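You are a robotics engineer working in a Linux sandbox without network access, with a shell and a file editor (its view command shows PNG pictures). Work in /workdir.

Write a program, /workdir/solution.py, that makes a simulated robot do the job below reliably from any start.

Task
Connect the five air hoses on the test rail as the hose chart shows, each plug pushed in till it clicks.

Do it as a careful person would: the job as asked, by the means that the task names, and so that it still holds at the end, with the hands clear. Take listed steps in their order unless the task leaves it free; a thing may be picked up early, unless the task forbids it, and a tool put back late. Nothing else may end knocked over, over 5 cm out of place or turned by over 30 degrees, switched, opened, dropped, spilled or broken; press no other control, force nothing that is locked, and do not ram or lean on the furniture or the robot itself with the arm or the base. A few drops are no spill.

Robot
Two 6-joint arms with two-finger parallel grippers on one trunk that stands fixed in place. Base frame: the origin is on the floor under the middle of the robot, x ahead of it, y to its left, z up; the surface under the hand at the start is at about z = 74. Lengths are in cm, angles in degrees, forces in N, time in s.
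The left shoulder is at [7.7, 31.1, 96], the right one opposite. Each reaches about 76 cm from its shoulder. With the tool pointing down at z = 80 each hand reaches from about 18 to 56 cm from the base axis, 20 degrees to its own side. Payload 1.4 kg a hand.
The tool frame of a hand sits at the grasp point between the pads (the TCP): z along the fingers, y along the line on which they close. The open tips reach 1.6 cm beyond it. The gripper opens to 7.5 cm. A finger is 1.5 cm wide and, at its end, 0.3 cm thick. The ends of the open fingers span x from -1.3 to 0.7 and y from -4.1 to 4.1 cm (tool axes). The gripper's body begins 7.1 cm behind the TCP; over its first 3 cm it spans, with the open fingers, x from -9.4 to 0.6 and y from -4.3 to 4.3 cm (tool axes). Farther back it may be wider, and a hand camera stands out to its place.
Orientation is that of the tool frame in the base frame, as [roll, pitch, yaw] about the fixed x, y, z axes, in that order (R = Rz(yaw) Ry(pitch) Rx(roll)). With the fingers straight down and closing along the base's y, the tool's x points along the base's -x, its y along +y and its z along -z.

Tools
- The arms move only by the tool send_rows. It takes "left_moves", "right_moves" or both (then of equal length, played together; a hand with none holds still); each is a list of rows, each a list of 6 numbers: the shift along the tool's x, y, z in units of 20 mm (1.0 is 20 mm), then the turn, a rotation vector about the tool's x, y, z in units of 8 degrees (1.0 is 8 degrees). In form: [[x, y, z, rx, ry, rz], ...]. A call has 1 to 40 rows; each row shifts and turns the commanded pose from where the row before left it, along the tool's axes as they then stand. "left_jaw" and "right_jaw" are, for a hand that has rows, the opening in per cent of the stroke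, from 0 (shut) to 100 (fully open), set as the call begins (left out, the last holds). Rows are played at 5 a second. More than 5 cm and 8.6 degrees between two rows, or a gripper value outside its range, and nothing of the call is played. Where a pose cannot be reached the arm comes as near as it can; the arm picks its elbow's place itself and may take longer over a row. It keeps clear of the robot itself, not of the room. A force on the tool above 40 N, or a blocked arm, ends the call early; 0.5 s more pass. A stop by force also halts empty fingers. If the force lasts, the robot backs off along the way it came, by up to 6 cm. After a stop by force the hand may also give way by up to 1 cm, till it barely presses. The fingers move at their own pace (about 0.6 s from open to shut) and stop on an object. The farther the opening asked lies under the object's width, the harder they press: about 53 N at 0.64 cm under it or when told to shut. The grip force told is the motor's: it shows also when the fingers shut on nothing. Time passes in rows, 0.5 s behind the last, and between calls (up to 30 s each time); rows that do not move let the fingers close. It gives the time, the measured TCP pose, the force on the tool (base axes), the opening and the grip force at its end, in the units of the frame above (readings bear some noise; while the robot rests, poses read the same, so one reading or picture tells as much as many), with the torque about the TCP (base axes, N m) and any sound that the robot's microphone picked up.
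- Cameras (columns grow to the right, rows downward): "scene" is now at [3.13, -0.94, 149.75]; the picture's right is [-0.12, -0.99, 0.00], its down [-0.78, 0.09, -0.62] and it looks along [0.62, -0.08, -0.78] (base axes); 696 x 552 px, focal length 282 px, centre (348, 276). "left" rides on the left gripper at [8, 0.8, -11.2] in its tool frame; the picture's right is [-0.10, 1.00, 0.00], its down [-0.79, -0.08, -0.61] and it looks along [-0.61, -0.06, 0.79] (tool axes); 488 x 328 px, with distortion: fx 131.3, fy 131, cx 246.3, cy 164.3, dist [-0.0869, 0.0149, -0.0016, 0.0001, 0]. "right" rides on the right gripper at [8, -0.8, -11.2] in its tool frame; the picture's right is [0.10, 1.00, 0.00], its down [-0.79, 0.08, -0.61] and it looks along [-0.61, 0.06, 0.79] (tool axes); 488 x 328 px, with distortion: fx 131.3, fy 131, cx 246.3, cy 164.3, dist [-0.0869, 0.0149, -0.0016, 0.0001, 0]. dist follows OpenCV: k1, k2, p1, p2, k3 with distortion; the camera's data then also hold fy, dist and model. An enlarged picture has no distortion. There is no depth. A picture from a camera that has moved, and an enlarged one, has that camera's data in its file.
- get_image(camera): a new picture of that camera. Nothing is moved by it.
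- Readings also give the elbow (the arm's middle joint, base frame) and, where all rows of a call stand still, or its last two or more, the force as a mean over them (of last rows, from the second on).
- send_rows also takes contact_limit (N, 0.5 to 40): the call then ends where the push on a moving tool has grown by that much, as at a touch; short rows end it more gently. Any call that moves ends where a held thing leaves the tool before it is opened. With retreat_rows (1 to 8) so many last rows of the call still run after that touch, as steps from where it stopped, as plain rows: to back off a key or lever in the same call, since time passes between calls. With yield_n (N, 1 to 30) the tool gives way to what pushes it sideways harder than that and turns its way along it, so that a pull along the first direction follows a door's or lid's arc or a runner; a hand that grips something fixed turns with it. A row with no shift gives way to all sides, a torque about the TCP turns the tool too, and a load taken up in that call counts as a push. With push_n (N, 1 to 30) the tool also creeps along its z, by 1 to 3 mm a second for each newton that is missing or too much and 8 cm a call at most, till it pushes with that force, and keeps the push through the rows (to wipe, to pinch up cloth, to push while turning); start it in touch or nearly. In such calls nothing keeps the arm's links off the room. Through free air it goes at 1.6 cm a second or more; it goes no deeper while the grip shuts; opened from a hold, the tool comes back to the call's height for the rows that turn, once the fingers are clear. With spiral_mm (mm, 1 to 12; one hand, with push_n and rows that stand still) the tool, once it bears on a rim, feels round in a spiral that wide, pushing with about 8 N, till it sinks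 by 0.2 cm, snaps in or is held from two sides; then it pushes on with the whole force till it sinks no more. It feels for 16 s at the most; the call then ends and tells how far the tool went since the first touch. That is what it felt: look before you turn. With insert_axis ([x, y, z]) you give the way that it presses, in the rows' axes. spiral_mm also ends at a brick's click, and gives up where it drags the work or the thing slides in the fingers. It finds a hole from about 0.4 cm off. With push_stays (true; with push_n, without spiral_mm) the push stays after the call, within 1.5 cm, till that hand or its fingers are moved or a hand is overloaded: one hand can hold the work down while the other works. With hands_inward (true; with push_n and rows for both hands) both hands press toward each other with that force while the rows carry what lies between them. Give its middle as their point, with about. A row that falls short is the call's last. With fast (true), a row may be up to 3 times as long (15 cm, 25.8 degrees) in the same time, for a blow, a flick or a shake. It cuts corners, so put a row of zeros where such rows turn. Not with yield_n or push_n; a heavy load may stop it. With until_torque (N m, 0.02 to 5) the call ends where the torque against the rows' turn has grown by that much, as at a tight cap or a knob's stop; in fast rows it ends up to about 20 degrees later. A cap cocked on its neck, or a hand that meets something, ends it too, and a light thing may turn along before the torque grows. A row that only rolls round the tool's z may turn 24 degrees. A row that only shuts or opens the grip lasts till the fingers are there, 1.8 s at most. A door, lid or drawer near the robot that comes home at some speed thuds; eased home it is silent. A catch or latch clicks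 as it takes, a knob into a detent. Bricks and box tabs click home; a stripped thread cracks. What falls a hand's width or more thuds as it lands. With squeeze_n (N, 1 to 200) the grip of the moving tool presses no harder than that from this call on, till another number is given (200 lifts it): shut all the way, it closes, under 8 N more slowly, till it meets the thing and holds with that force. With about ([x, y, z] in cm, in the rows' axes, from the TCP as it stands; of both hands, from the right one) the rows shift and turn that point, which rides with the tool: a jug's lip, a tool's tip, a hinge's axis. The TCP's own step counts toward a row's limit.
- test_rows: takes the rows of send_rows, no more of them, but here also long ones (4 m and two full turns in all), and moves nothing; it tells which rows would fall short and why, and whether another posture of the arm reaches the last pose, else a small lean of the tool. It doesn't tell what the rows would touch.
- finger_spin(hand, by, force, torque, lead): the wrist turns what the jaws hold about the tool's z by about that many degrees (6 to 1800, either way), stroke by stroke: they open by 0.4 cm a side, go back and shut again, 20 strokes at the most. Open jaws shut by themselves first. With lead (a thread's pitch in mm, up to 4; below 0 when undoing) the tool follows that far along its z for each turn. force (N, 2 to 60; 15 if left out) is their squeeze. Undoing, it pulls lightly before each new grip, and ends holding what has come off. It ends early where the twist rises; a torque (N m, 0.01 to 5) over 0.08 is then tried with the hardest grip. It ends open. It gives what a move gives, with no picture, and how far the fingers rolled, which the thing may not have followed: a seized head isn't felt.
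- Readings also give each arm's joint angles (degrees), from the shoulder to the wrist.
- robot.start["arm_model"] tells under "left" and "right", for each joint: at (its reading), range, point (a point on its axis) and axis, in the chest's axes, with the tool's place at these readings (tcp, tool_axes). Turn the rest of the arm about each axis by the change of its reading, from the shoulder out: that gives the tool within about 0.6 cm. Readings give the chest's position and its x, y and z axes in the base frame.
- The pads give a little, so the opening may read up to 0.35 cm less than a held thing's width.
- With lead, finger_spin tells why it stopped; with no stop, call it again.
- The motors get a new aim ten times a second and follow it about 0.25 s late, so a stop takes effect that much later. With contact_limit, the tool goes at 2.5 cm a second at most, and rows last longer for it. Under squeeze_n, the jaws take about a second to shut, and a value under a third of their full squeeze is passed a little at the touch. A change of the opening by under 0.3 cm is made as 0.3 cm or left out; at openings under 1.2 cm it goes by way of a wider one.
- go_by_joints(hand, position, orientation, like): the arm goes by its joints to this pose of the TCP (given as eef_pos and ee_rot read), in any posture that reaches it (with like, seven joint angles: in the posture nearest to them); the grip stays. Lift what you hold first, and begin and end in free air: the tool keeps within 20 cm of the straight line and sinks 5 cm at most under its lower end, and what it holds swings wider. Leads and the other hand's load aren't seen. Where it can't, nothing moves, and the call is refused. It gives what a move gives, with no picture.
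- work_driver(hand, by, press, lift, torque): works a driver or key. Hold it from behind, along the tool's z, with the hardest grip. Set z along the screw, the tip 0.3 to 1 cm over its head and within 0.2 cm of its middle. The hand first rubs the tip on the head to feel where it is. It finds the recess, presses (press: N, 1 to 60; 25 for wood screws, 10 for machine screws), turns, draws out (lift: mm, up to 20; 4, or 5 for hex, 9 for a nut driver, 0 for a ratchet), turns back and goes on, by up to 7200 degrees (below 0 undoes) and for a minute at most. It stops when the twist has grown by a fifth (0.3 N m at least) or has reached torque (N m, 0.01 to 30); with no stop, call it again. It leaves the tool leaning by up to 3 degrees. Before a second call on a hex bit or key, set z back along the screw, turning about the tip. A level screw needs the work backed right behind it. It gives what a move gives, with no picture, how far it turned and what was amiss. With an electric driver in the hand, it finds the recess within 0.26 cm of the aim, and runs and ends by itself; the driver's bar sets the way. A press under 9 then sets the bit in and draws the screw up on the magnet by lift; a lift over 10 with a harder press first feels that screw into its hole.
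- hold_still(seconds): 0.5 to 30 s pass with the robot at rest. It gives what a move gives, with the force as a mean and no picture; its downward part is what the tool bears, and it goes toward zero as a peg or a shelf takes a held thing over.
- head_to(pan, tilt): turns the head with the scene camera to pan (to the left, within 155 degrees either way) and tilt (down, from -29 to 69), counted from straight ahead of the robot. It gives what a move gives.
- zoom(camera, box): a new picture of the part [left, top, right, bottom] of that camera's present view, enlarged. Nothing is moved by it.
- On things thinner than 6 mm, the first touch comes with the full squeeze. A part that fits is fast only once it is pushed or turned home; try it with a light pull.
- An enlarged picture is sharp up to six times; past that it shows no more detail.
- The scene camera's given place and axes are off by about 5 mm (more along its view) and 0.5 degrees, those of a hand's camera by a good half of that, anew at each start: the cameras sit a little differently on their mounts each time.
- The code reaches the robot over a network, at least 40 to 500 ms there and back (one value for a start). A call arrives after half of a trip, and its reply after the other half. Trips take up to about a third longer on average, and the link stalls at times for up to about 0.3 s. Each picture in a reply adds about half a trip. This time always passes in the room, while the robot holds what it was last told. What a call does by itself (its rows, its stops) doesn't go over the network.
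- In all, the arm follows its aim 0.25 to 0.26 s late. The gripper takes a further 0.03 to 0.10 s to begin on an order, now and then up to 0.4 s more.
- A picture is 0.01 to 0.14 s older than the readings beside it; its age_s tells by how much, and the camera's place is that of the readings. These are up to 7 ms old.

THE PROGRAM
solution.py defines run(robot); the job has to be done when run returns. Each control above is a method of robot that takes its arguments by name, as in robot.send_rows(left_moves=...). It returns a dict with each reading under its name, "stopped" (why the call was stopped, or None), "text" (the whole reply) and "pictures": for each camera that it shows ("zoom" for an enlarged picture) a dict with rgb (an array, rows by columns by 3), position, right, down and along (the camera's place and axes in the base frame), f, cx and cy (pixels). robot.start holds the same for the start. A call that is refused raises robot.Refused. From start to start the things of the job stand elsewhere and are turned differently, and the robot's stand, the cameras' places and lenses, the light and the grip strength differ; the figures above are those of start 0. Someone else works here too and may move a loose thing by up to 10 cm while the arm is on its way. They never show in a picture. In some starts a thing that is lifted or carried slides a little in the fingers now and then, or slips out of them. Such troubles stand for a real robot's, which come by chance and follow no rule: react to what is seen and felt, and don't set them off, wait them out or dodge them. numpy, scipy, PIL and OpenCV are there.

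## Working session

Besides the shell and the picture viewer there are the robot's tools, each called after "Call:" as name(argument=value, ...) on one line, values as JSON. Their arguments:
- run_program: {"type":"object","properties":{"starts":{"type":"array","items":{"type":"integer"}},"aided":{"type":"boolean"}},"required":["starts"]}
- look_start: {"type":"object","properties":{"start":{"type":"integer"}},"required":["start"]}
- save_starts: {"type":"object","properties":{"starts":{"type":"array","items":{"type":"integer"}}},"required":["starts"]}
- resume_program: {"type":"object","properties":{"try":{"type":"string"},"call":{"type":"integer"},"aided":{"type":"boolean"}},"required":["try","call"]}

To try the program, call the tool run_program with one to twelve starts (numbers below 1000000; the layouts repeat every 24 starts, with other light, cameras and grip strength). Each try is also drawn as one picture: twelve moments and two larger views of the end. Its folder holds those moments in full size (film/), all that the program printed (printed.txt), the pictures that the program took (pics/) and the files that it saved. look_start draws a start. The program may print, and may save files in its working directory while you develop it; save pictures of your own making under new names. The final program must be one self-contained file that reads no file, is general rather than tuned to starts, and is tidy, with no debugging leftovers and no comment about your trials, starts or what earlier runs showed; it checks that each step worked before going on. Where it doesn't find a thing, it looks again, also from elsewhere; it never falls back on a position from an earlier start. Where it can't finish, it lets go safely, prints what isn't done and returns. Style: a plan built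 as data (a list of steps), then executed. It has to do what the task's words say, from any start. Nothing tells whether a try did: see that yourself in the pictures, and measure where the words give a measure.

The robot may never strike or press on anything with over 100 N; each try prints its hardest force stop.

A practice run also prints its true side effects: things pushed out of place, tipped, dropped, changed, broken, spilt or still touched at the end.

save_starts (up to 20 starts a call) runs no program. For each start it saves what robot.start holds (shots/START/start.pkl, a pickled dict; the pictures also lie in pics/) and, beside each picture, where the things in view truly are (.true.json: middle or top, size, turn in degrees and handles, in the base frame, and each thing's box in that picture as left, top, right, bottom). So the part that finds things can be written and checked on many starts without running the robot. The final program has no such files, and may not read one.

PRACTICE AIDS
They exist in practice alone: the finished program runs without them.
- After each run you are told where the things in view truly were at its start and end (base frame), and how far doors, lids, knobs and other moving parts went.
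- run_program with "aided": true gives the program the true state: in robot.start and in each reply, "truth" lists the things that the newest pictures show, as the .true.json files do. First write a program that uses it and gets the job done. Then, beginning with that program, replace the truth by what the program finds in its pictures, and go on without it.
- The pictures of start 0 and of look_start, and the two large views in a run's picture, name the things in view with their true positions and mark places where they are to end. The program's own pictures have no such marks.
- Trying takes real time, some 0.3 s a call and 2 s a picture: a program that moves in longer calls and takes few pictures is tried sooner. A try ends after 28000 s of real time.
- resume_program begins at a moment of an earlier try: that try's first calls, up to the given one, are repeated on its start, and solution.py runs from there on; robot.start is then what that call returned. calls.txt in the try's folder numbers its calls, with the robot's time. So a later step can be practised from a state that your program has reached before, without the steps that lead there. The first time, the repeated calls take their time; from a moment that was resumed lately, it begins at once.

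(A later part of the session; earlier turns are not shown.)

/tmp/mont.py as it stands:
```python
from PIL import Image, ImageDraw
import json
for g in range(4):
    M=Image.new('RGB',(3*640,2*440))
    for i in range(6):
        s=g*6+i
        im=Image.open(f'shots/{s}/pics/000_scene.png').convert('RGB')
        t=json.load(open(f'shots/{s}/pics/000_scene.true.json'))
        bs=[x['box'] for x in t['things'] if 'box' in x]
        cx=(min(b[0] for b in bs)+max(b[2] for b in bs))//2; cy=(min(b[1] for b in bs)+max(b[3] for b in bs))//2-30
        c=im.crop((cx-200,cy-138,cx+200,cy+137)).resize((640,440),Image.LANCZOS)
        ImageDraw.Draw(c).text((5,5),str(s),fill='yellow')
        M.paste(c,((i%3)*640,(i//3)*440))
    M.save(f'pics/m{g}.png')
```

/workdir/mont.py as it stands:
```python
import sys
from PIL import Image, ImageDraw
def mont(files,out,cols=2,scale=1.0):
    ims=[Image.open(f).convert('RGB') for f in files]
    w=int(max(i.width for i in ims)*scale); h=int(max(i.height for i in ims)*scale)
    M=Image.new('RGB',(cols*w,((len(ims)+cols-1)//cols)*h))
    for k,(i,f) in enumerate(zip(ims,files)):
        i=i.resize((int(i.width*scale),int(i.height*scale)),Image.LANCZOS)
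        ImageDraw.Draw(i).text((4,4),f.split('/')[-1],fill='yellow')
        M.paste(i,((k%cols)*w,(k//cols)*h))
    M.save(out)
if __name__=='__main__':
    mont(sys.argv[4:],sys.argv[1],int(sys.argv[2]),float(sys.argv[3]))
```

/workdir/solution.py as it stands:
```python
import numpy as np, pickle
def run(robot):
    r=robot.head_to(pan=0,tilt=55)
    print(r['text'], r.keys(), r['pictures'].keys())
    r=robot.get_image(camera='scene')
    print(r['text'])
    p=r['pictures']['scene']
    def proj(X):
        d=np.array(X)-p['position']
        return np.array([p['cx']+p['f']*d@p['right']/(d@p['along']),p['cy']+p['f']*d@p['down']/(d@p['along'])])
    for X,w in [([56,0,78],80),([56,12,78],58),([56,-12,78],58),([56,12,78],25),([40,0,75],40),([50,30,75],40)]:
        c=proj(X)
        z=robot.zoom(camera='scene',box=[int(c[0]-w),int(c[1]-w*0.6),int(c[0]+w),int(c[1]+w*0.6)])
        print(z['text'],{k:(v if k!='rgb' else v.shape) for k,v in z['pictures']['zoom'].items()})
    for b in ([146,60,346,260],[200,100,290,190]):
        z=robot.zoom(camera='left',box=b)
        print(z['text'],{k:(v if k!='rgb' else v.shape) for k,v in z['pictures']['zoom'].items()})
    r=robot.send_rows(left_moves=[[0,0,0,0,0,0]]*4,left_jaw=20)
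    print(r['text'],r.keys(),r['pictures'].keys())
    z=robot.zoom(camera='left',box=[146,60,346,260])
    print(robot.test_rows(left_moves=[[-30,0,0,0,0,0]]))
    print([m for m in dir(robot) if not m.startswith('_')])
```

View /workdir/pics/a.png

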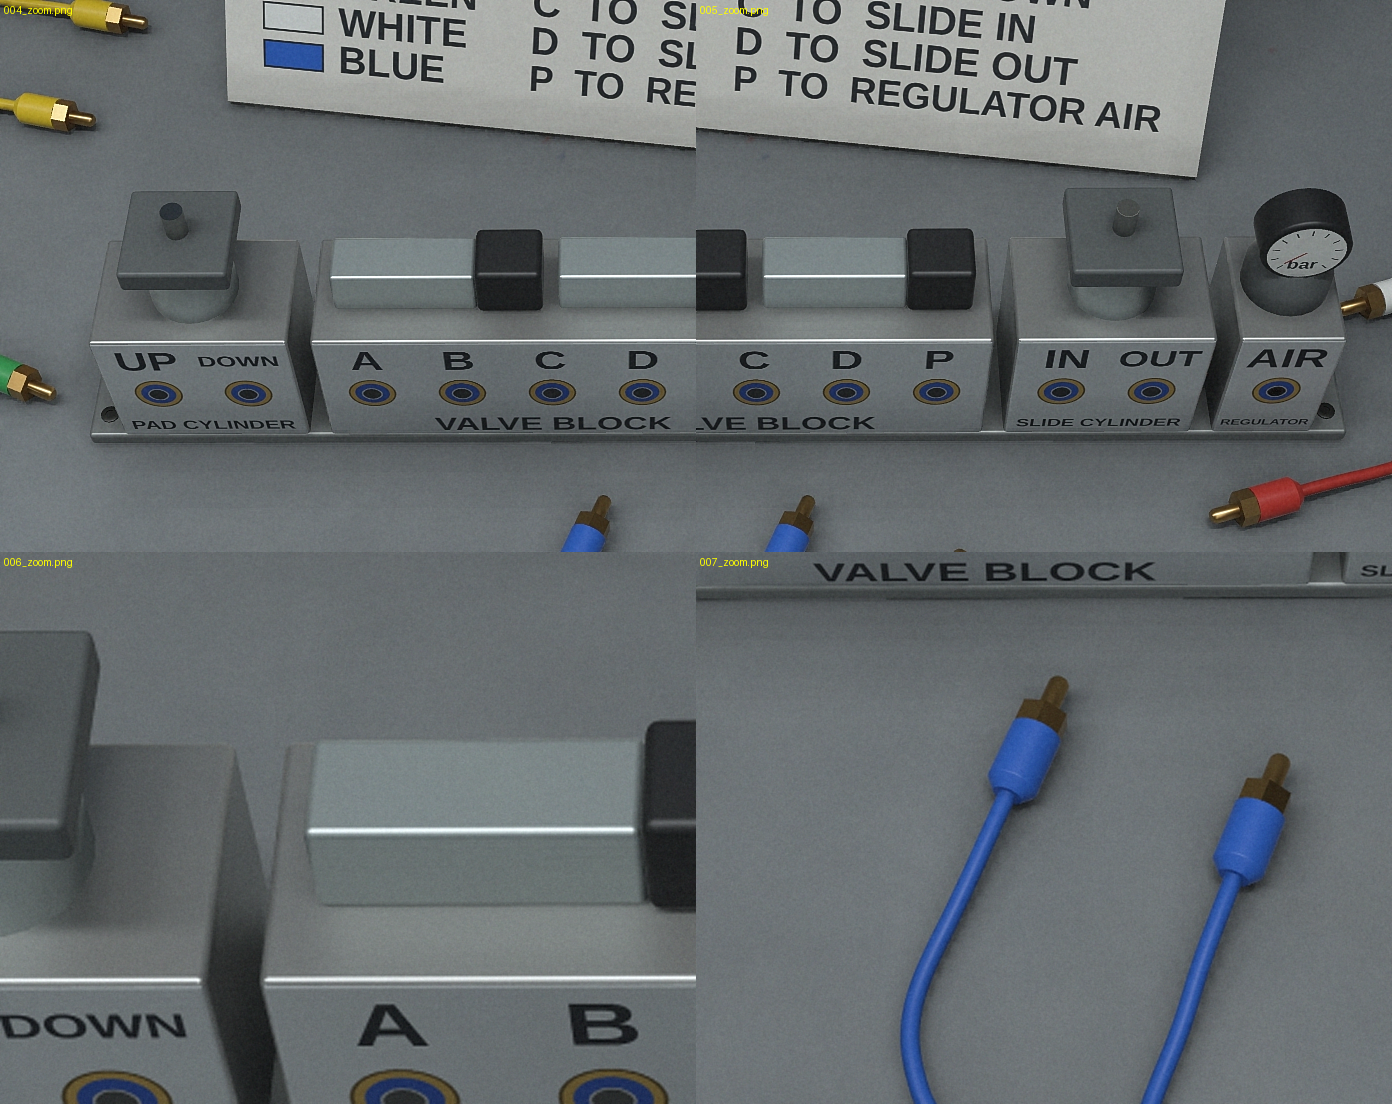

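View /workdir/pics/b.png

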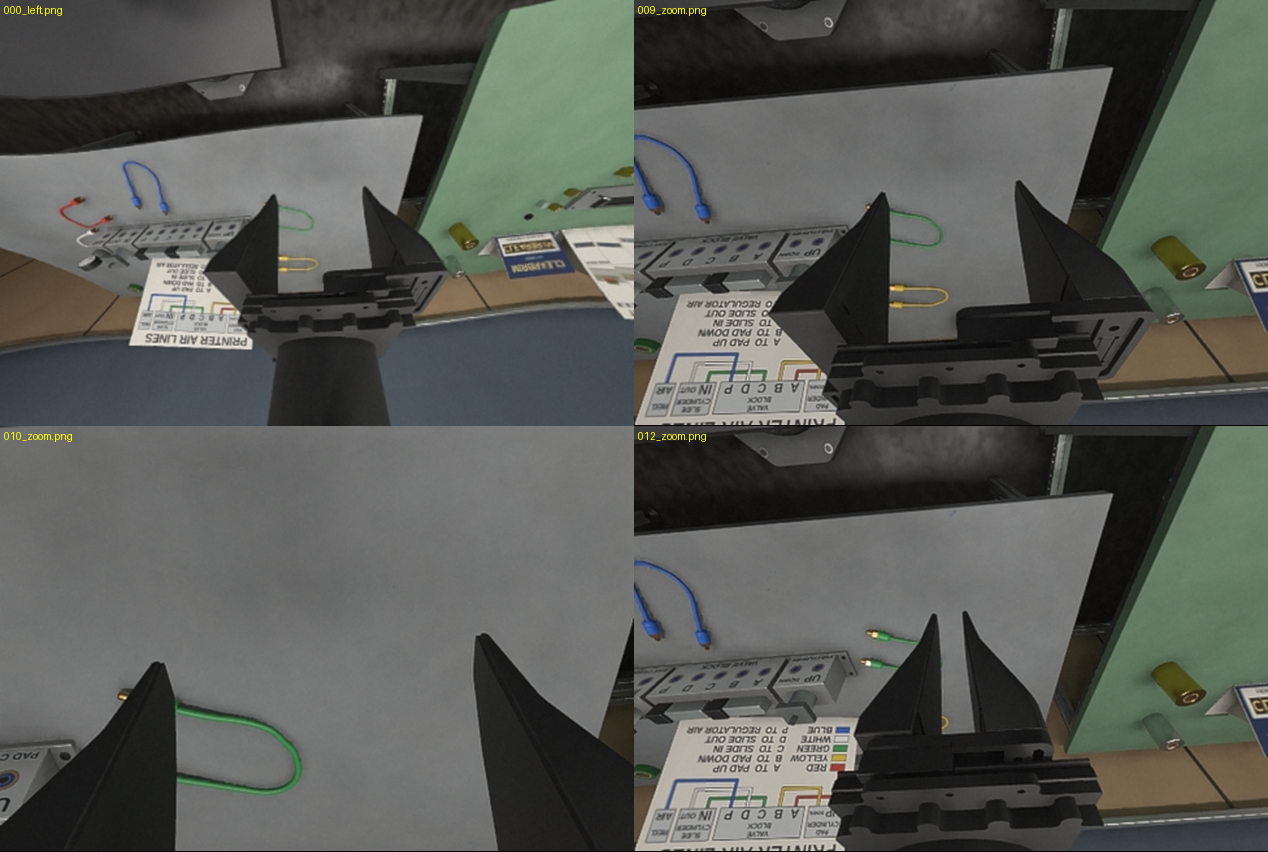

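View /workdir/runs/004_start3/film.png

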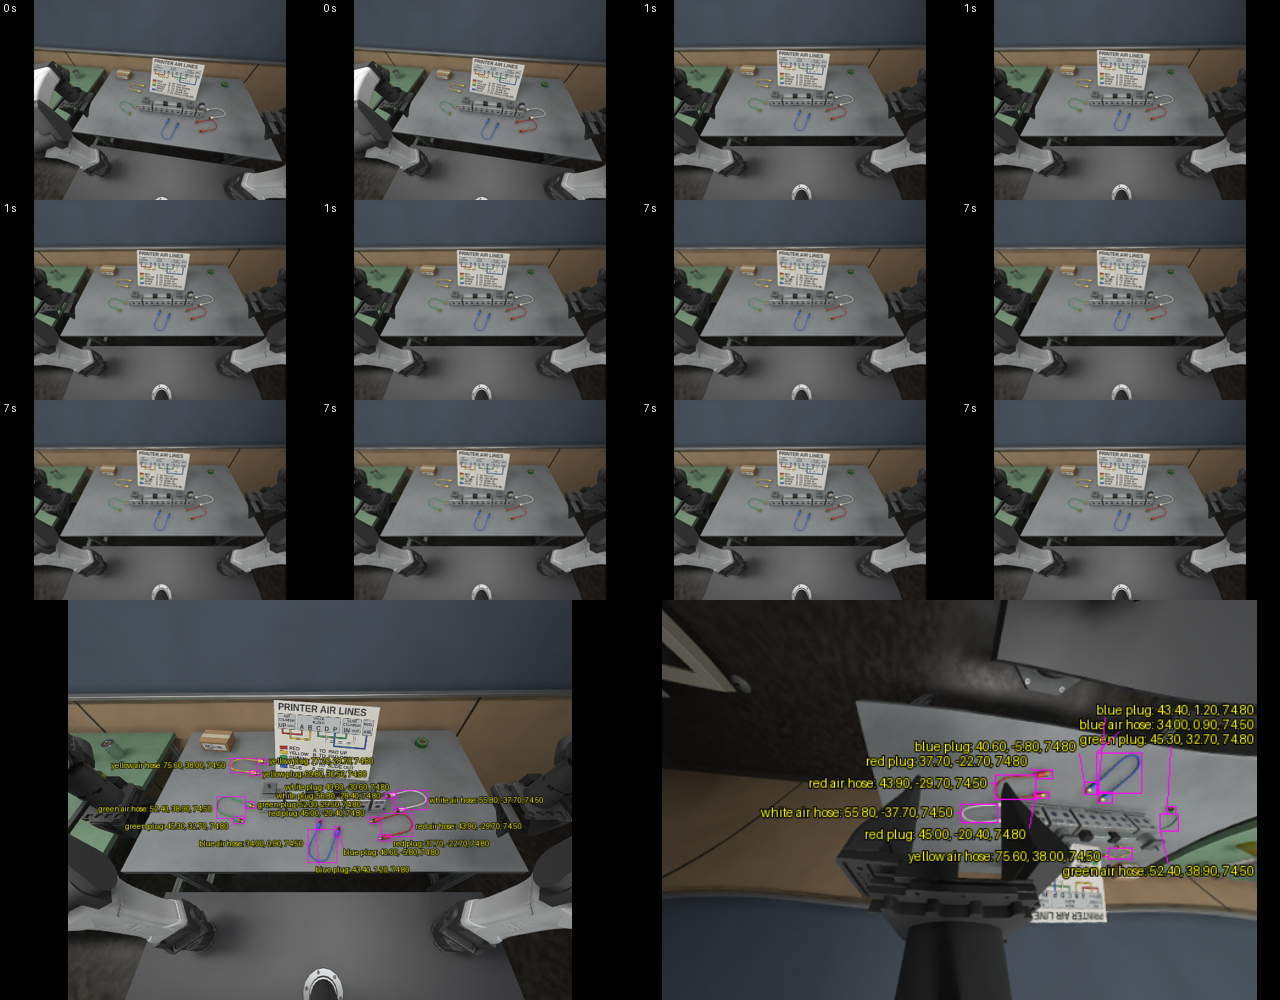

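```bash
mkdir -p /workdir/dev && cd /workdir/dev && cat > base.py <<'E'
import numpy as np, cv2, pickle, time
from scipy.spatial.transform import Rotation as Rot
np.set_printoptions(precision=2, suppress=True, linewidth=160)
def unit(v):
    v=np.asarray(v,float); return v/np.linalg.norm(v)
def rotv(v): return Rot.from_rotvec(v).as_matrix()
def logr(R): return Rot.from_matrix(R).as_rotvec()
def tool_R(heading,tilt,roll=0.0):
    h,t=np.radians([heading,tilt])
    d=np.array([np.cos(h),np.sin(h),0]); up=np.array([0,0,1.]); y=np.cross(up,d)
    z=np.sin(t)*d-np.cos(t)*up
    return rotv(d*np.radians(roll))@np.column_stack([np.cross(y,z),y,z])
class Cam:
    def __init__(s,p):
        s.rgb=p.get('rgb'); s.pos=np.array(p['position'],float)
        s.R=np.column_stack([p['right'],p['down'],p['along']]).astype(float)
        u,_,v=np.linalg.svd(s.R); s.R=u@v
        s.f=p['f']; s.fy=p.get('fy',p['f']); s.cx=p['cx']; s.cy=p['cy']; s.dist=p.get('dist')
    def proj(s,X):
        c=(np.asarray(X,float)-s.pos)@s.R
        x=c[...,0]/c[...,2]; y=c[...,1]/c[...,2]
        if s.dist is not None:
            k1,k2,p1,p2,k3=s.dist; r2=x*x+y*y; g=1+k1*r2+k2*r2*r2
            x,y=x*g+2*p1*x*y+p2*(r2+2*x*x),y*g+p1*(r2+2*y*y)+2*p2*x*y
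        return np.stack([s.cx+s.f*x,s.cy+s.fy*y],-1)
    def ray(s,uv):
        uv=np.asarray(uv,float)
        return np.stack([(uv[...,0]-s.cx)/s.f,(uv[...,1]-s.cy)/s.fy,np.ones(uv.shape[:-1])],-1)@s.R.T
    def onz(s,uv,z):
        d=s.ray(uv); return s.pos+d*((z-s.pos[2])/d[...,2])[...,None]
class Dev:
    def __init__(s,robot):
        s.robot=robot; s.r=robot.start; s.log=[]
        s.cmd={h:s.pose(h) for h in ('left','right')}
    def pose(s,h):
        return np.array(s.r[h+'_eef_pos'],float),Rot.from_euler('xyz',s.r[h+'_ee_rot'],degrees=True).as_matrix()
    def rows(s,p0,R0,p1,R1,step=2.5,turn=6.0):
        w=logr(R0.T@R1); n=max(1,int(np.ceil(max(np.linalg.norm(p1-p0)/step,np.degrees(np.linalg.norm(w))/turn))))
        out=[]
        for i in range(n):
            Ri=R0@rotv(w*i/n)
            out.append([float(v) for v in list(Ri.T@(p1-p0)/n/2)+list(np.degrees(w)/n/8)])
        return out
    def go(s,h,p,R=None,jaw=None,step=2.5,turn=6.0,still=0,meas=False,tag='',**kw):
        p0,R0=s.pose(h) if meas else s.cmd[h]
        p=np.array(p,float); R=R0 if R is None else R
        rows=s.rows(p0,R0,p,R,step,turn)+[[0]*6]*still
        for i in range(0,len(rows),40):
            a={h+'_moves':rows[i:i+40]}
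            if jaw is not None: a[h+'_jaw']=jaw
            s.r=s.robot.send_rows(**a,**kw)
            if s.r['stopped']: break
        s.cmd[h]=(p,R)
        s.show(h,tag)
        return s.r
    def show(s,h,tag=''):
        q,Q=s.pose(h); p,R=s.cmd[h]
        extra=[l for l in s.r['text'].split('\n') if not any(l.startswith(k) for k in ('time_s','left_','right_','chest','head','left joints','right joints'))]
        print(tag,'t',s.r['time_s'],h,'at',q,'err',q-p,np.degrees(logr(Q@R.T)),'F',s.r[h+'_contact_force'],s.r.get(h+'_mean force',''),'op',s.r[h+'_opening'],'j',np.round(s.r[h+'_joint angles']).astype(int),extra or '')
    def zoom(s,cam,box,tag=''):
        z=s.robot.zoom(camera=cam,box=[int(round(b)) for b in box])
        p=z['pictures']['zoom']; s.log.append(dict(tag=tag,cam=cam,pic=p,r={k:v for k,v in s.r.items() if k not in('pictures',)},truth=z.get('truth')))
        s.truth=z.get('truth')
        return Cam(p)
    def image(s,cam,tag=''):
        z=s.robot.get_image(camera=cam)
        p=z['pictures'][cam]; s.log.append(dict(tag=tag,cam=cam,pic=p,r={k:v for k,v in s.r.items() if k not in('pictures',)},truth=z.get('truth')))
        s.truth=z.get('truth')
        return Cam(p)
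    def zoom_at(s,cam,full,X,w,tag=''):
        c=full.proj(X); H,W=full.rgb.shape[:2]; hh=w*H/W
        c=np.clip(c,[w,hh],[W-w,H-hh])
        return s.zoom(cam,[c[0]-w,c[1]-hh,c[0]+w,c[1]+hh],tag)
    def plugs(s,col,truth=None):
        return [(np.array(t['centre']),t['yaw']+90,t['tilt']) for t in (truth or s.r['truth']) if t['name']==col+' plug']
    def save(s):
        pickle.dump(s.log,open('log.pkl','wb'))
E
cat > exp1.py <<'E'
def run(robot):
    d=Dev(robot)
    d.r=robot.head_to(pan=0,tilt=55)
    sc=d.image('scene')
    for y in (16,0,-16): d.zoom_at('scene',sc,[50,y,78],58,'rail')
    h='left'
    d.go(h,[38,20,92],tool_R(0,30),tag='a')
    for i in range(3): d.go(h,d.cmd[h][0],still=2,tag='still')
    d.go(h,[38,12,84],tool_R(0,30),tag='b')
    c=d.image(h); d.zoom(h,[124,80,364,240]); d.zoom(h,[184,110,304,190])
    for ax in range(3):
        for sg in (1,1,1,1,-1,-1,-1,-1):
            v=np.zeros(3); v[ax]=0.2*sg
            d.go(h,d.cmd[h][0]+v,tag=f'small{ax}{sg}')
    d.go(h,[42,12,82],tool_R(0,30),tag='c')
    c=d.image(h); d.zoom(h,[124,80,364,240]); d.zoom(h,[184,110,304,190])
    d.image('scene')
    p=d.plugs('blue')[0]
    print(p)
    d.go(h,p[0]+[0,0,8],tool_R(p[1],30),jaw=50,tag='above')
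    c=d.image(h); d.zoom(h,[184,110,304,190])
    d.go(h,p[0]+[0,0,3],tool_R(p[1],30),tag='above')
    d.zoom(h,[184,110,304,190]); d.zoom_at('scene',sc,p[0],58)
    d.save()
E
cat > mk.sh <<'E'
#!/bin/bash
cd /workdir/dev; cat "$@" > /workdir/solution.py
E
chmod +x mk.sh; ./mk.sh base.py exp1.py
```

```text
(no output)
```

Call:
run_program(starts=[3], aided=true)

```text
start 3: the program ran to its end; ended at 43 s after 48 calls; force stops 0; side effects: none; picture: runs/005_start3/film.png
truly, at the start (base frame, cm): red air hose middle [43.9, -29.7, 74.5]; red plug middle [37.7, -22.7, 74.8], turned 17.0 degrees; red plug middle [45.0, -20.4, 74.8], turned 17.0 degrees; yellow air hose middle [75.6, 38.0, 74.5]; yellow plug middle [77.2, 28.7, 74.8], turned 166.0 degrees; yellow plug middle [69.8, 30.5, 74.8], turned 166.0 degrees; green air hose middle [52.4, 38.9, 74.5]; green plug middle [52.3, 29.5, 74.8], turned 155.0 degrees; green plug middle [45.3, 32.7, 74.8], turned 156.0 degrees; white air hose middle [55.8, -37.7, 74.5]; white plug middle [49.6, -30.6, 74.8], turned 17.0 degrees; white plug middle [56.8, -28.4, 74.8], turned 17.0 degrees; blue air hose middle [34.0, 0.9, 74.5]; blue plug middle [43.4, 1.2, 74.8], turned -112.0 degrees; blue plug middle [40.6, -5.8, 74.8], turned -112.0 degrees
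truly, at the end (base frame, cm): red air hose middle [43.9, -29.7, 74.5]; red plug middle [37.7, -22.7, 74.8], turned 17.0 degrees; red plug middle [45.0, -20.4, 74.8], turned 17.0 degrees; yellow air hose middle [75.6, 38.0, 74.5]; yellow plug middle [77.2, 28.7, 74.8], turned 166.0 degrees; yellow plug middle [69.8, 30.5, 74.8], turned 166.0 degrees; green air hose middle [52.4, 38.9, 74.5]; green plug middle [52.3, 29.5, 74.8], turned 155.0 degrees; white air hose middle [55.8, -37.7, 74.5]; white plug middle [49.6, -30.6, 74.8], turned 17.0 degrees; white plug middle [56.8, -28.4, 74.8], turned 17.0 degrees; blue air hose middle [34.0, 0.9, 74.5]; blue plug middle [43.4, 1.2, 74.8], turned -112.0 degrees; blue plug middle [40.6, -5.8, 74.8], turned -112.0 degrees; hose chart middle [77.6, -0.8, 87.3], turned -98.0 degrees
t at [37.8  12.47 83.59] err [-0.2  -0.13 -0.41] [-0.   0.8  0.1] F [2.6, -2.8, -0.9]  op 7.5 j [ 32  15   0 124  16 105  29] 
small11 t 24.2 left at [37.89 12.69 83.6 ] err [-0.11 -0.11 -0.4 ] [0.09 0.7  0.05] F [3.6, -2.9, -1.1]  op 7.5 j [ 32  15   0 124  16 105  29] 
small1-1 t 25.2 left at [37.81 12.58 83.61] err [-0.19 -0.02 -0.39] [ 0.09  0.7  -0.15] F [2.2, -0.5, -2.2]  op 7.5 j [ 32  15   0 124  16 105  29] 
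small1-1 t 26.2 left at [37.79 12.54 83.6 ] err [-0.21  0.14 -0.4 ] [ 0.09  0.7  -0.15] F [-0.7, 0.8, -1.8]  op 7.5 j [ 32  15   0 124  16 105  29] 
small1-1 t 27.1 left at [37.78 12.47 83.61] err [-0.22  0.27 -0.39] [ 0.09  0.7  -0.25] F [0.2, 1.6, -0.8]  op 7.5 j [ 32  15   0 124  16 105  29] 
small1-1 t 28.0 left at [37.7  12.26 83.64] err [-0.3   0.26 -0.36] [ 0.   0.6 -0.3] F [-3.8, 4.3, -1.2]  op 7.5 j [ 33  15   0 124  16 105  29] 
small21 t 29.0 left at [37.77 12.22 83.75] err [-0.23  0.22 -0.45] [-0.09  0.6  -0.35] F [-1.3, 1.1, -2.4]  op 7.5 j [ 33  15   0 124  16 105  29] 
small21 t 29.9 left at [37.71 12.24 83.81] err [-0.29  0.24 -0.59] [ 0.09  0.8  -0.35] F [-1.6, 1.7, -3.7]  op 7.5 j [ 33  15   0 124  16 105  29] 
small21 t 30.9 left at [37.67 12.25 83.84] err [-0.33  0.25 -0.76] [ 0.18  0.9  -0.3 ] F [-2.1, 1.5, -3.0]  op 7.5 j [ 33  15   0 123  17 105  29] 
small21 t 31.8 left at [37.72 12.23 83.99] err [-0.28  0.23 -0.81] [ 0.18  1.   -0.3 ] F [-0.6, 0.2, -2.7]  op 7.5 j [ 33  15   0 123  17 105  29] 
small2-1 t 32.7 left at [37.71 12.21 83.99] err [-0.29  0.21 -0.61] [ 0.18  1.   -0.4 ] F [0.0, 0.3, -1.9]  op 7.5 j [ 33  15   0 123  17 105  29] 
small2-1 t 33.7 left at [37.74 12.22 83.99] err [-0.26  0.22 -0.41] [ 0.18  0.9  -0.3 ] F [1.1, -1.7, -0.7]  op 7.5 j [ 33  15   0 123  17 105  29] 
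small2-1 t 34.6 left at [37.81 12.16 84.  ] err [-0.19  0.16 -0.2 ] [ 0.   0.7 -0.4] F [0.8, 0.3, 0.3]  op 7.5 j [ 33  15   0 123  17 105  29] 
small2-1 t 35.5 left at [37.91 12.09 84.04] err [-0.09  0.09  0.04] [-0.17  0.4  -0.4 ] F [1.5, -0.1, 2.0]  op 7.5 j [ 33  15   0 123  16 105  29] 
c t 36.7 left at [41.49 12.22 82.01] err [-0.51  0.22  0.01] [0.26 0.2  0.15] F [-6.1, 1.6, 1.6]  op 7.5 j [ 30  23   0 117  14 105  27] 
(array([43.4,  1.2, 74.8]), -22.0, 90)
above t 40.0 left at [43.61  1.58 82.99] err [0.21 0.38 0.19] [-0.3  -0.53  0.85] F [-6.7, 7.1, -0.5]  op 3.8 j [39 34  0 98 19 99 15] 
above t 41.8 left at [43.89  1.33 78.48] err [0.49 0.13 0.68] [-0.41 -0.81  0.85] F [1.0, -0.3, 2.5]  op 3.8 j [ 39  40   0 100  10  99  15]
```

```bash
cd /workdir/runs; d=$(ls -d * | tail -1); cd $d; cat printed.txt | head -12; ls . pics | grep -v json
```

```text
a t 6.0 left at [37.94 20.12 92.46] err [-0.06  0.12  0.46] [-0.61 -0.1  -0.25] F [0.4, 1.8, 1.8]  op 7.5 j [ 20  -2   0 121  32  99  17] 
still t 7.3 left at [37.93 20.09 92.46] err [-0.07  0.09  0.46] [-0.61 -0.1  -0.25] F [0.8, 0.4, 1.5] [0.32, 1.15, 1.73] op 7.5 j [ 20  -2   0 121  32  99  17] 
still t 8.7 left at [37.92 20.09 92.45] err [-0.08  0.09  0.45] [-0.61 -0.1  -0.25] F [0.9, 1.5, 2.1] [-0.03, 0.69, 2.08] op 7.5 j [ 20  -2   0 121  32  99  17] 
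still t 10.0 left at [37.91 20.09 92.44] err [-0.09  0.09  0.44] [-0.61 -0.1  -0.25] F [-0.2, 1.1, 1.0] [0.36, 0.9, 1.8] op 7.5 j [ 20  -2   0 121  32  99  17] 
b t 11.7 left at [37.89 12.14 84.31] err [-0.11  0.14  0.31] [-0.43  0.4  -0.15] F [1.0, 0.0, 1.9]  op 7.5 j [ 33  14   0 123  17 105  29] 
small01 t 13.7 left at [37.88 12.15 84.15] err [-0.32  0.15  0.15] [-0.35  0.6  -0.2 ] F [-2.4, 1.8, 1.0]  op 7.5 j [ 33  15   0 123  17 105  29] 
small01 t 14.7 left at [37.9  12.23 83.94] err [-0.5   0.23 -0.06] [-0.09  0.9  -0.05] F [-3.1, 2.9, 0.4]  op 7.5 j [ 33  15   0 123  17 105  29] 
small01 t 15.6 left at [38.11 12.17 83.91] err [-0.49  0.17 -0.09] [-0.17  0.9   0.  ] F [-3.7, 2.1, -0.2]  op 7.5 j [ 33  16   0 122  17 105  29] 
small01 t 16.6 left at [38.34 12.08 84.  ] err [-0.46  0.08  0.  ] [-0.26  0.6   0.05] F [-2.9, 2.6, 0.5]  op 7.5 j [ 32  16   0 122  17 105  29] 
small0-1 t 17.5 left at [38.3  11.99 84.  ] err [-0.3  -0.01  0.  ] [-0.26  0.6  -0.05] F [-2.6, 1.3, 0.1]  op 7.5 j [ 33  16   0 122  17 105  29] 
small0-1 t 18.5 left at [38.29 11.98 84.  ] err [-0.11 -0.02  0.  ] [-0.35  0.6  -0.1 ] F [-0.4, 0.3, 0.0]  op 7.5 j [ 33  16   0 122  17 105  29] 
small0-1 t 19.4 left at [38.25 11.95 83.95] err [ 0.05 -0.05 -0.05] [-0.35  0.6  -0.1 ] F [1.8, -1.5, -0.3]  op 7.5 j [ 33  16   0 122  16 105  29] 
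.:
calls.txt
film
film.png
log.pkl
pics
printed.txt
solution.py

pics:
000_left.png
000_right.png
000_scene.png
002_scene.png
003_zoom.png
004_zoom.png
005_zoom.png
012_left.png
013_zoom.png
015_zoom.png
045_left.png
046_zoom.png
047_zoom.png
048_scene.png
050_left.png
051_zoom.png
053_zoom.png
054_zoom.png
```

```bash
cd /workdir/runs/005_start3/pics; python3 /workdir/mont.py /workdir/pics/a.png 3 1.2 012_left.png 013_zoom.png 015_zoom.png 045_left.png 046_zoom.png 047_zoom.png 050_left.png 051_zoom.png 053_zoom.png; python3 /workdir/mont.py /workdir/pics/b.png 2 1 048_scene.png 054_zoom.png
```

```text
(no output)
```

View /workdir/pics/a.png

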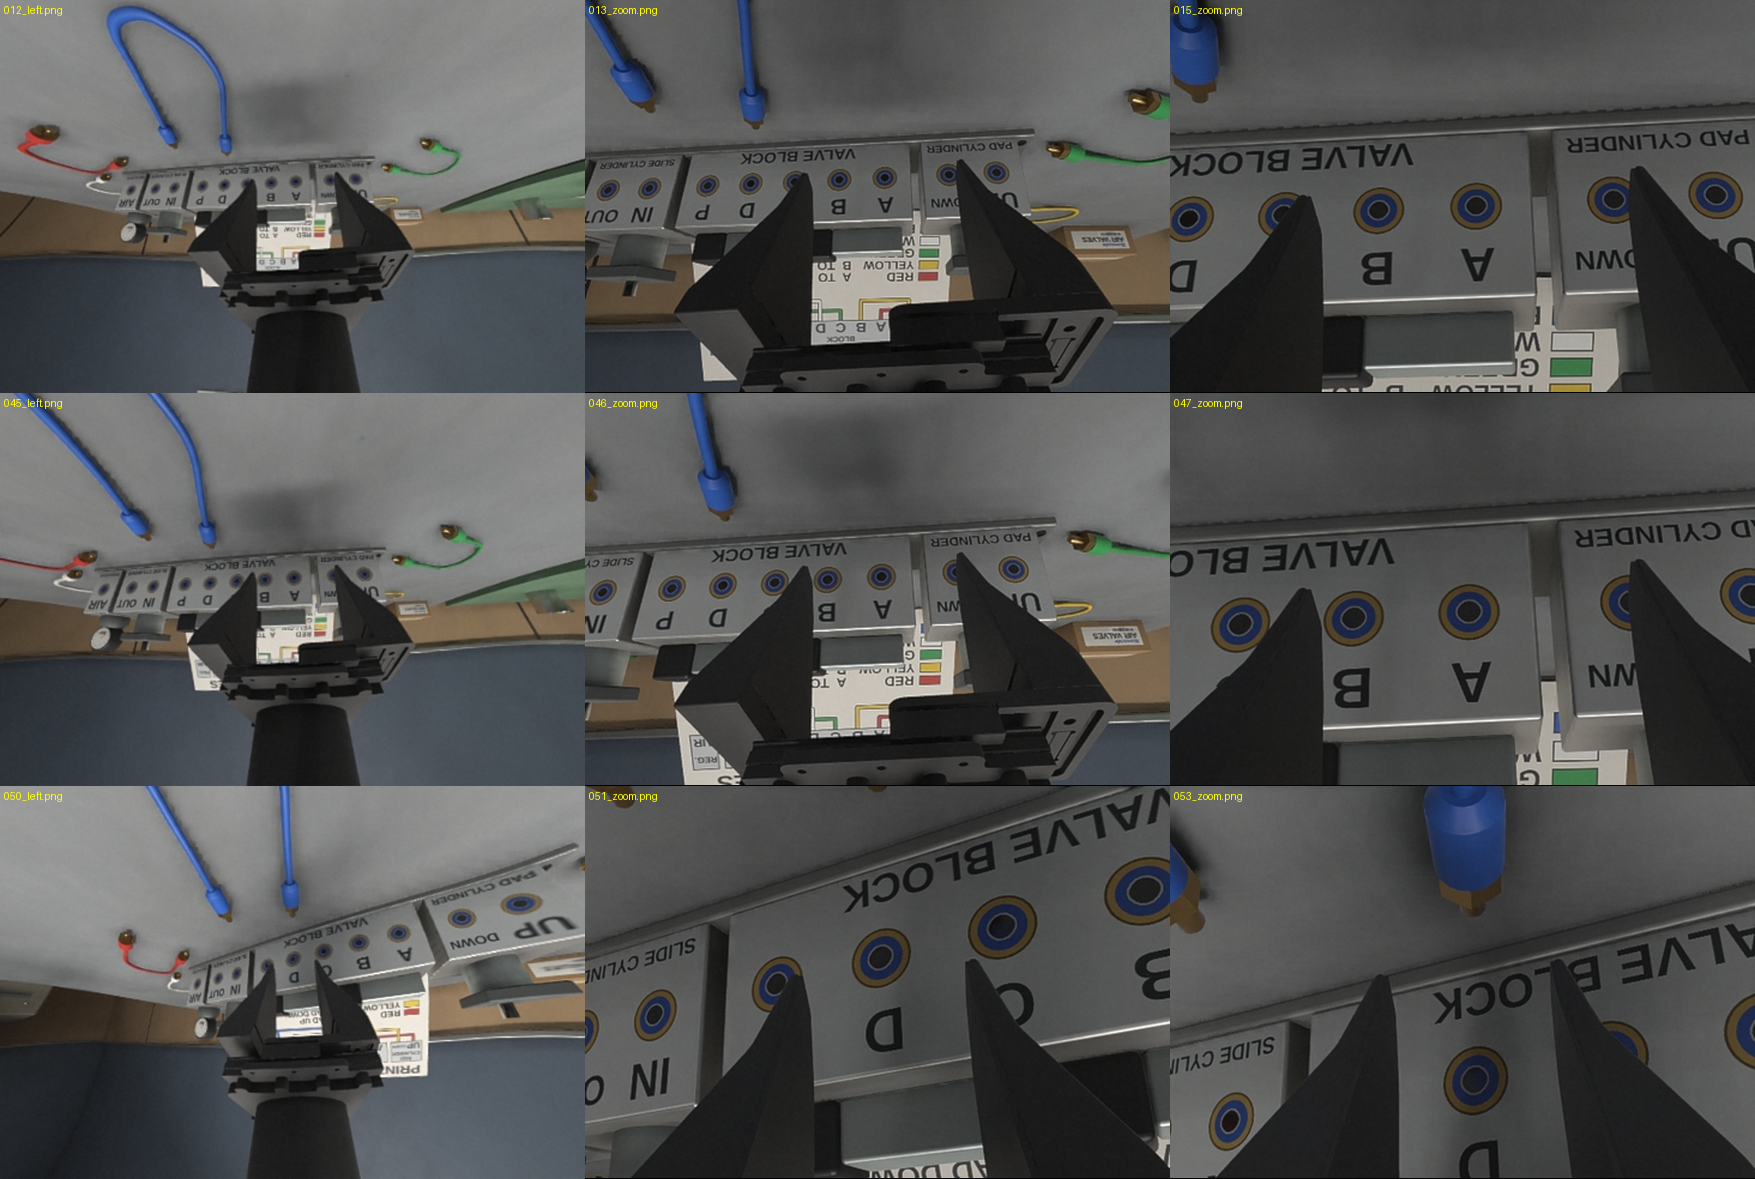

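View /workdir/pics/b.png

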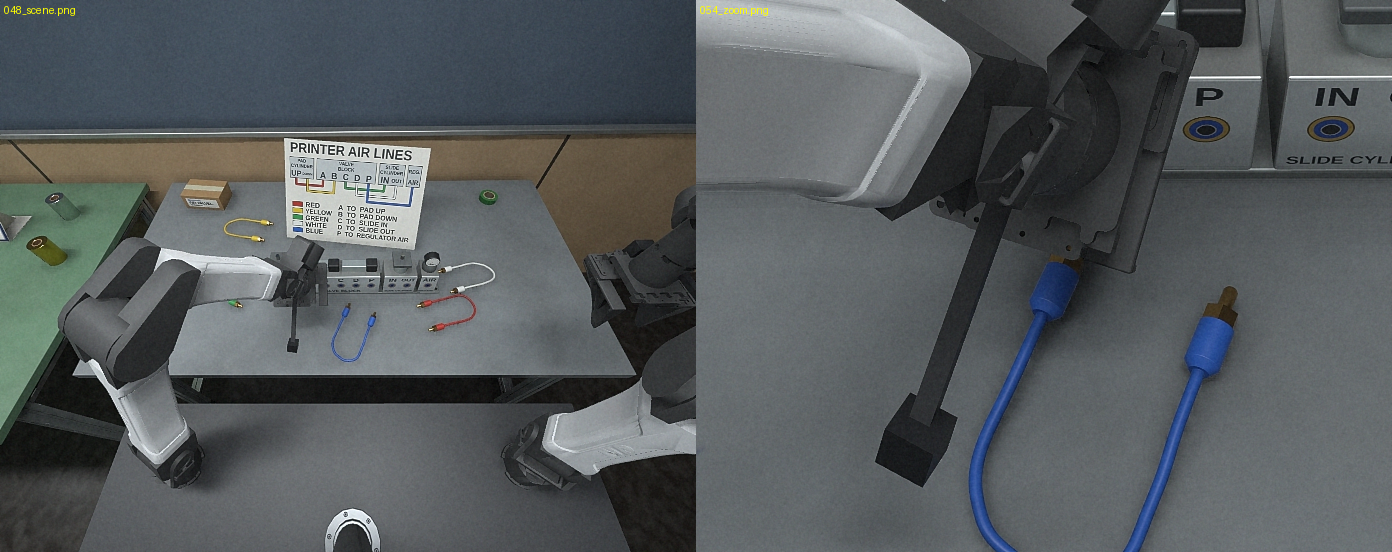

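```bash
cd /workdir/dev && cat > an1.py <<'E'
from base import *
from scipy.optimize import least_squares
L=pickle.load(open('../runs/005_start3/log.pkl','rb'))
def ports(rgb):
    f=cv2.GaussianBlur(rgb.astype(np.float32),(0,0),0.8); s=f.sum(2)+15
    by=(f[...,2]-(f[...,0]+f[...,1])/2)/s
    m=(by>0.08).astype(np.uint8)
    cs,hi=cv2.findContours(m,cv2.RETR_CCOMP,cv2.CHAIN_APPROX_NONE)
    out=[]
    for c,h in zip(cs,hi[0]):
        if h[3]>=0 or len(c)<20: continue
        e=cv2.fitEllipse(c); a=cv2.contourArea(c)
        if abs(a/(np.pi*e[1][0]*e[1][1]/4)-1)>0.06: continue
        ring=cv2.ellipse2Poly((int(e[0][0]),int(e[0][1])),(int(e[1][0]*0.64),int(e[1][1]*.64)),int(e[2]),0,360,20)
        ring=np.clip(ring,0,[rgb.shape[1]-1,rgb.shape[0]-1])
        if np.mean(by[ring[:,1],ring[:,0]]<-0.03)>0.6: out.append(e)
    return sorted(out)
for i,l in enumerate(L):
    c=Cam(l['pic'])
    if c.f<200 or (l['cam']=='scene' and c.f<500): continue
    E=ports(c.rgb)
    print(i,l['cam'],c.f,[(round(e[0][0],1),round(e[0][1],1),round(max(e[1]),1)) for e in E])
    if l['cam']=='scene':
        print(np.array([c.onz(np.array(e[0]),78) for e in E]).T)
E
python3 an1.py
```

```text
1 scene 1820.0 [(254.2, 287.2, 33.5), (343.8, 286.7, 33.2), (467.9, 286.4, 32.7), (557.7, 286.0, 32.5), (647.7, 285.6, 32.4)]
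[[49.35 49.38 49.41 49.44 49.47]
 [20.45 16.27 10.46  6.26  2.06]
 [78.   78.   78.   78.   78.  ]]
2 scene 1820.0 [(126.0, 286.4, 32.7), (215.8, 285.9, 32.5), (305.6, 285.6, 32.4), (395.6, 285.3, 32.3), (485.8, 284.9, 32.4), (610.5, 284.5, 33.3)]
[[ 49.41  49.44  49.47  49.49  49.52  49.55]
 [ 10.46   6.26   2.06  -2.15  -6.37 -12.21]
 [ 78.    78.    78.    78.    78.    78.  ]]
3 scene 1820.0 [(53.6, 285.3, 32.3), (143.8, 284.9, 32.2), (268.5, 284.5, 33.3), (358.8, 284.2, 33.3), (483.6, 283.6, 33.7)]
[[ 49.49  49.52  49.55  49.57  49.61]
 [ -2.15  -6.37 -12.21 -16.44 -22.28]
 [ 78.    78.    78.    78.    78.  ]]
5 left 241.3 []
6 left 517.3 [(15.6, 182.4, 29.3), (173.6, 175.1, 29.5), (254.8, 171.5, 29.5), (369.2, 166.2, 29.2), (454.7, 162.4, 31.6)]
8 left 241.3 [(158.1, 157.8, 15.2), (202.0, 155.5, 15.0), (357.0, 146.8, 16.7)]
9 left 517.3 [(58.5, 192.9, 35.5), (152.8, 187.6, 35.3), (248.9, 182.2, 35.2)]
12 left 517.3 [(58.1, 190.7, 31.4), (246.6, 143.0, 37.4), (347.8, 117.4, 41.8), (466.0, 87.3, 47.2)]
13 left 517.3 [(50.6, 279.3, 34.6), (254.5, 245.1, 41.1)]
14 scene 1820.0 [(509.9, 128.9, 32.4), (634.5, 128.5, 33.3)]
[[ 49.52  49.55]
 [ -6.38 -12.21]
 [ 78.    78.  ]]
```

```bash
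cd /workdir/dev && cat > an2.py <<'E'
from base import *
L=pickle.load(open('../runs/005_start3/log.pkl','rb'))
from PIL import Image
o=np.array([49.35,20.45,78]); e=unit(np.array([49.61,-22.28,78])-o)
S=36
u,v=np.meshgrid(np.arange(-5*S,47*S)/S,np.arange(5*S,-6*S,-1)/S)
X=o+u[...,None]*e+v[...,None]*np.array([0,0,1.])
acc=np.zeros(u.shape+(3,)); w=np.zeros(u.shape)
for l in L[1:4]:
    c=Cam(l['pic']); uv=c.proj(X).astype(np.float32)
    im=cv2.remap(c.rgb,uv[...,0],uv[...,1],cv2.INTER_CUBIC); m=(uv[...,0]>2)&(uv[...,0]<693)
    acc+=im*m[...,None]; w+=m
im=(acc/np.maximum(w,1)[...,None]).astype(np.uint8)
for k in range(-5,6): cv2.line(im,(0,(5-k)*S),(20,(5-k)*S),(255,255,0)); cv2.putText(im,str(k),(22,(5-k)*S+4),0,0.4,(255,255,0))
for k in range(-4,47,2): cv2.line(im,((k+5)*S,0),((k+5)*S,15),(255,255,0)); cv2.putText(im,str(k),((k+5)*S+2,25),0,0.4,(255,255,0))
# top view of the plugs
c=Cam(L[14]['pic'])
S2=60
u,v=np.meshgrid(np.arange(-8*S2,8*S2)/S2,np.arange(3*S2,-3*S2,-1)/S2)
d=np.array([np.cos(np.radians(-22)),np.sin(np.radians(-22)),0]); n=np.cross([0,0,1],d)
X=np.array([40.6,-5.8,74.85])+u[...,None]*d+v[...,None]*n
uv=c.proj(X).astype(np.float32); t=cv2.remap(c.rgb,uv[...,0],uv[...,1],cv2.INTER_CUBIC)
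for k in range(-7,8): cv2.line(t,((k+8)*S2,0),((k+8)*S2,15),(255,255,0)); cv2.putText(t,str(k),((k+8)*S2+2,25),0,0.4,(255,255,0))
z=cv2.resize(im[2*S:9*S,13*S:24*S],None,fx=360/(7*S),fy=360/(7*S),interpolation=cv2.INTER_CUBIC)
out=np.zeros((im.shape[0]+360,im.shape[1],3),np.uint8); out[:im.shape[0]]=im; out[im.shape[0]:,:960]=t; out[im.shape[0]:,960:960+z.shape[1]]=z
Image.fromarray(out).save('../pics/a.png')
E
python3 an2.py
```

```text
(no output)
```

View /workdir/pics/a.png

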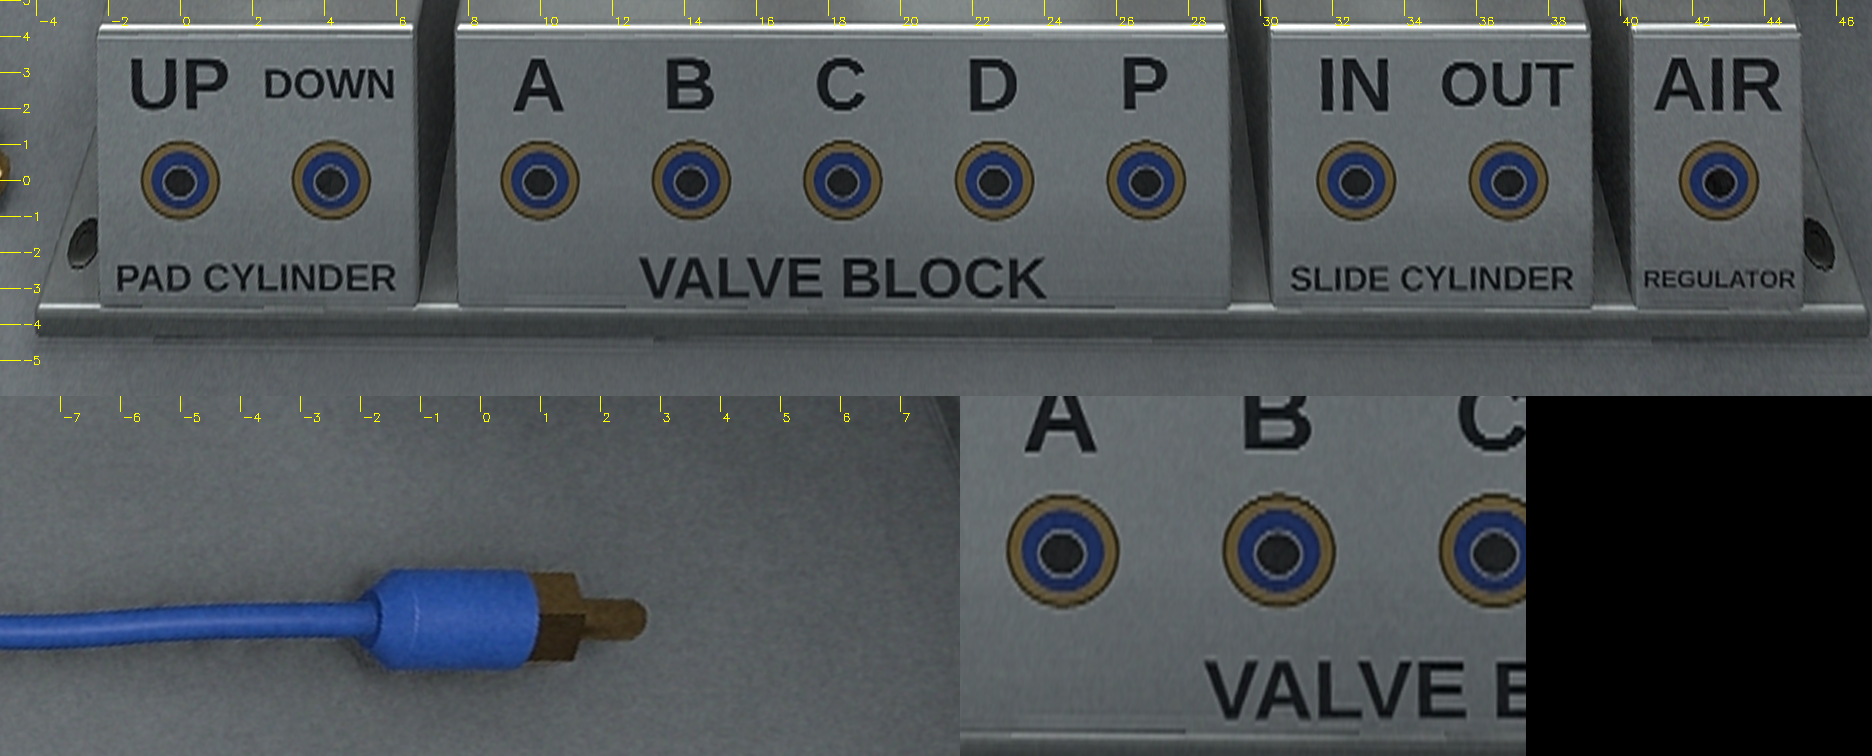

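```bash
cd /workdir/dev && cat > an3.py <<'E'
from base import *
from scipy.optimize import least_squares
L=pickle.load(open('../runs/005_start3/log.pkl','rb'))
from PIL import Image
o=np.array([49.2,20.4,78.2]); e=unit(np.array([49.46,-22.2,78.2])-o)
U=np.array([0,4.2,10,14.2,18.4,22.6,26.8,32.6,36.8,42.6])
ims=[]
for i in (5,6,8,9,12,13):
    l=L[i]; c=Cam(l['pic']); im=cv2.resize(c.rgb,None,fx=1.25,fy=1.25)
    def dot(X,col):
        for p in np.atleast_2d(c.proj(X)): cv2.circle(im,tuple(int(v*1.25) for v in p),2,col,-1)
    dot(o+U[:,None]*e,(255,0,0))
    for t in l['truth']:
        if 'plug' in t['name']:
            a=np.radians(t['yaw']+90); dd=np.array([np.cos(a),np.sin(a),0]); dot(np.array(t['centre'])+np.array([-2.15,0,2.15])[:,None]*dd,(255,255,0))
    p=np.array(l['r']['left_eef_pos']); R=Rot.from_euler('xyz',l['r']['left_ee_rot'],degrees=True).as_matrix(); op=l['r']['left_opening']
    dot(p+np.array([[0,0,0],[0,op/2,1.6],[0,-op/2,1.6],[0,op/2,0],[0,-op/2,0]])@R.T,(0,255,0))
    print((c.pos-p)@R, (R.T@c.R).T.round(3).tolist())
    ims.append(im)
Image.fromarray(np.vstack([np.hstack(ims[:3]),np.hstack(ims[3:])])).save('../pics/a.png')
E
python3 an3.py
```

```text
[  7.91   0.83 -11.14] [[-0.098, 0.995, 0.003], [-0.787, -0.076, -0.612], [-0.609, -0.062, 0.791]]
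[  7.91   0.83 -11.14] [[-0.098, 0.995, 0.003], [-0.787, -0.076, -0.612], [-0.609, -0.062, 0.791]]
[  7.92   0.76 -11.16] [[-0.096, 0.995, 0.0], [-0.787, -0.076, -0.612], [-0.609, -0.059, 0.791]]
[  7.91   0.76 -11.15] [[-0.096, 0.995, 0.0], [-0.787, -0.076, -0.612], [-0.609, -0.059, 0.791]]
[  7.94   0.79 -11.07] [[-0.096, 0.995, 0.001], [-0.786, -0.076, -0.613], [-0.61, -0.06, 0.79]]
[  7.94   0.83 -11.13] [[-0.097, 0.995, 0.002], [-0.787, -0.075, -0.613], [-0.61, -0.062, 0.79]]
```

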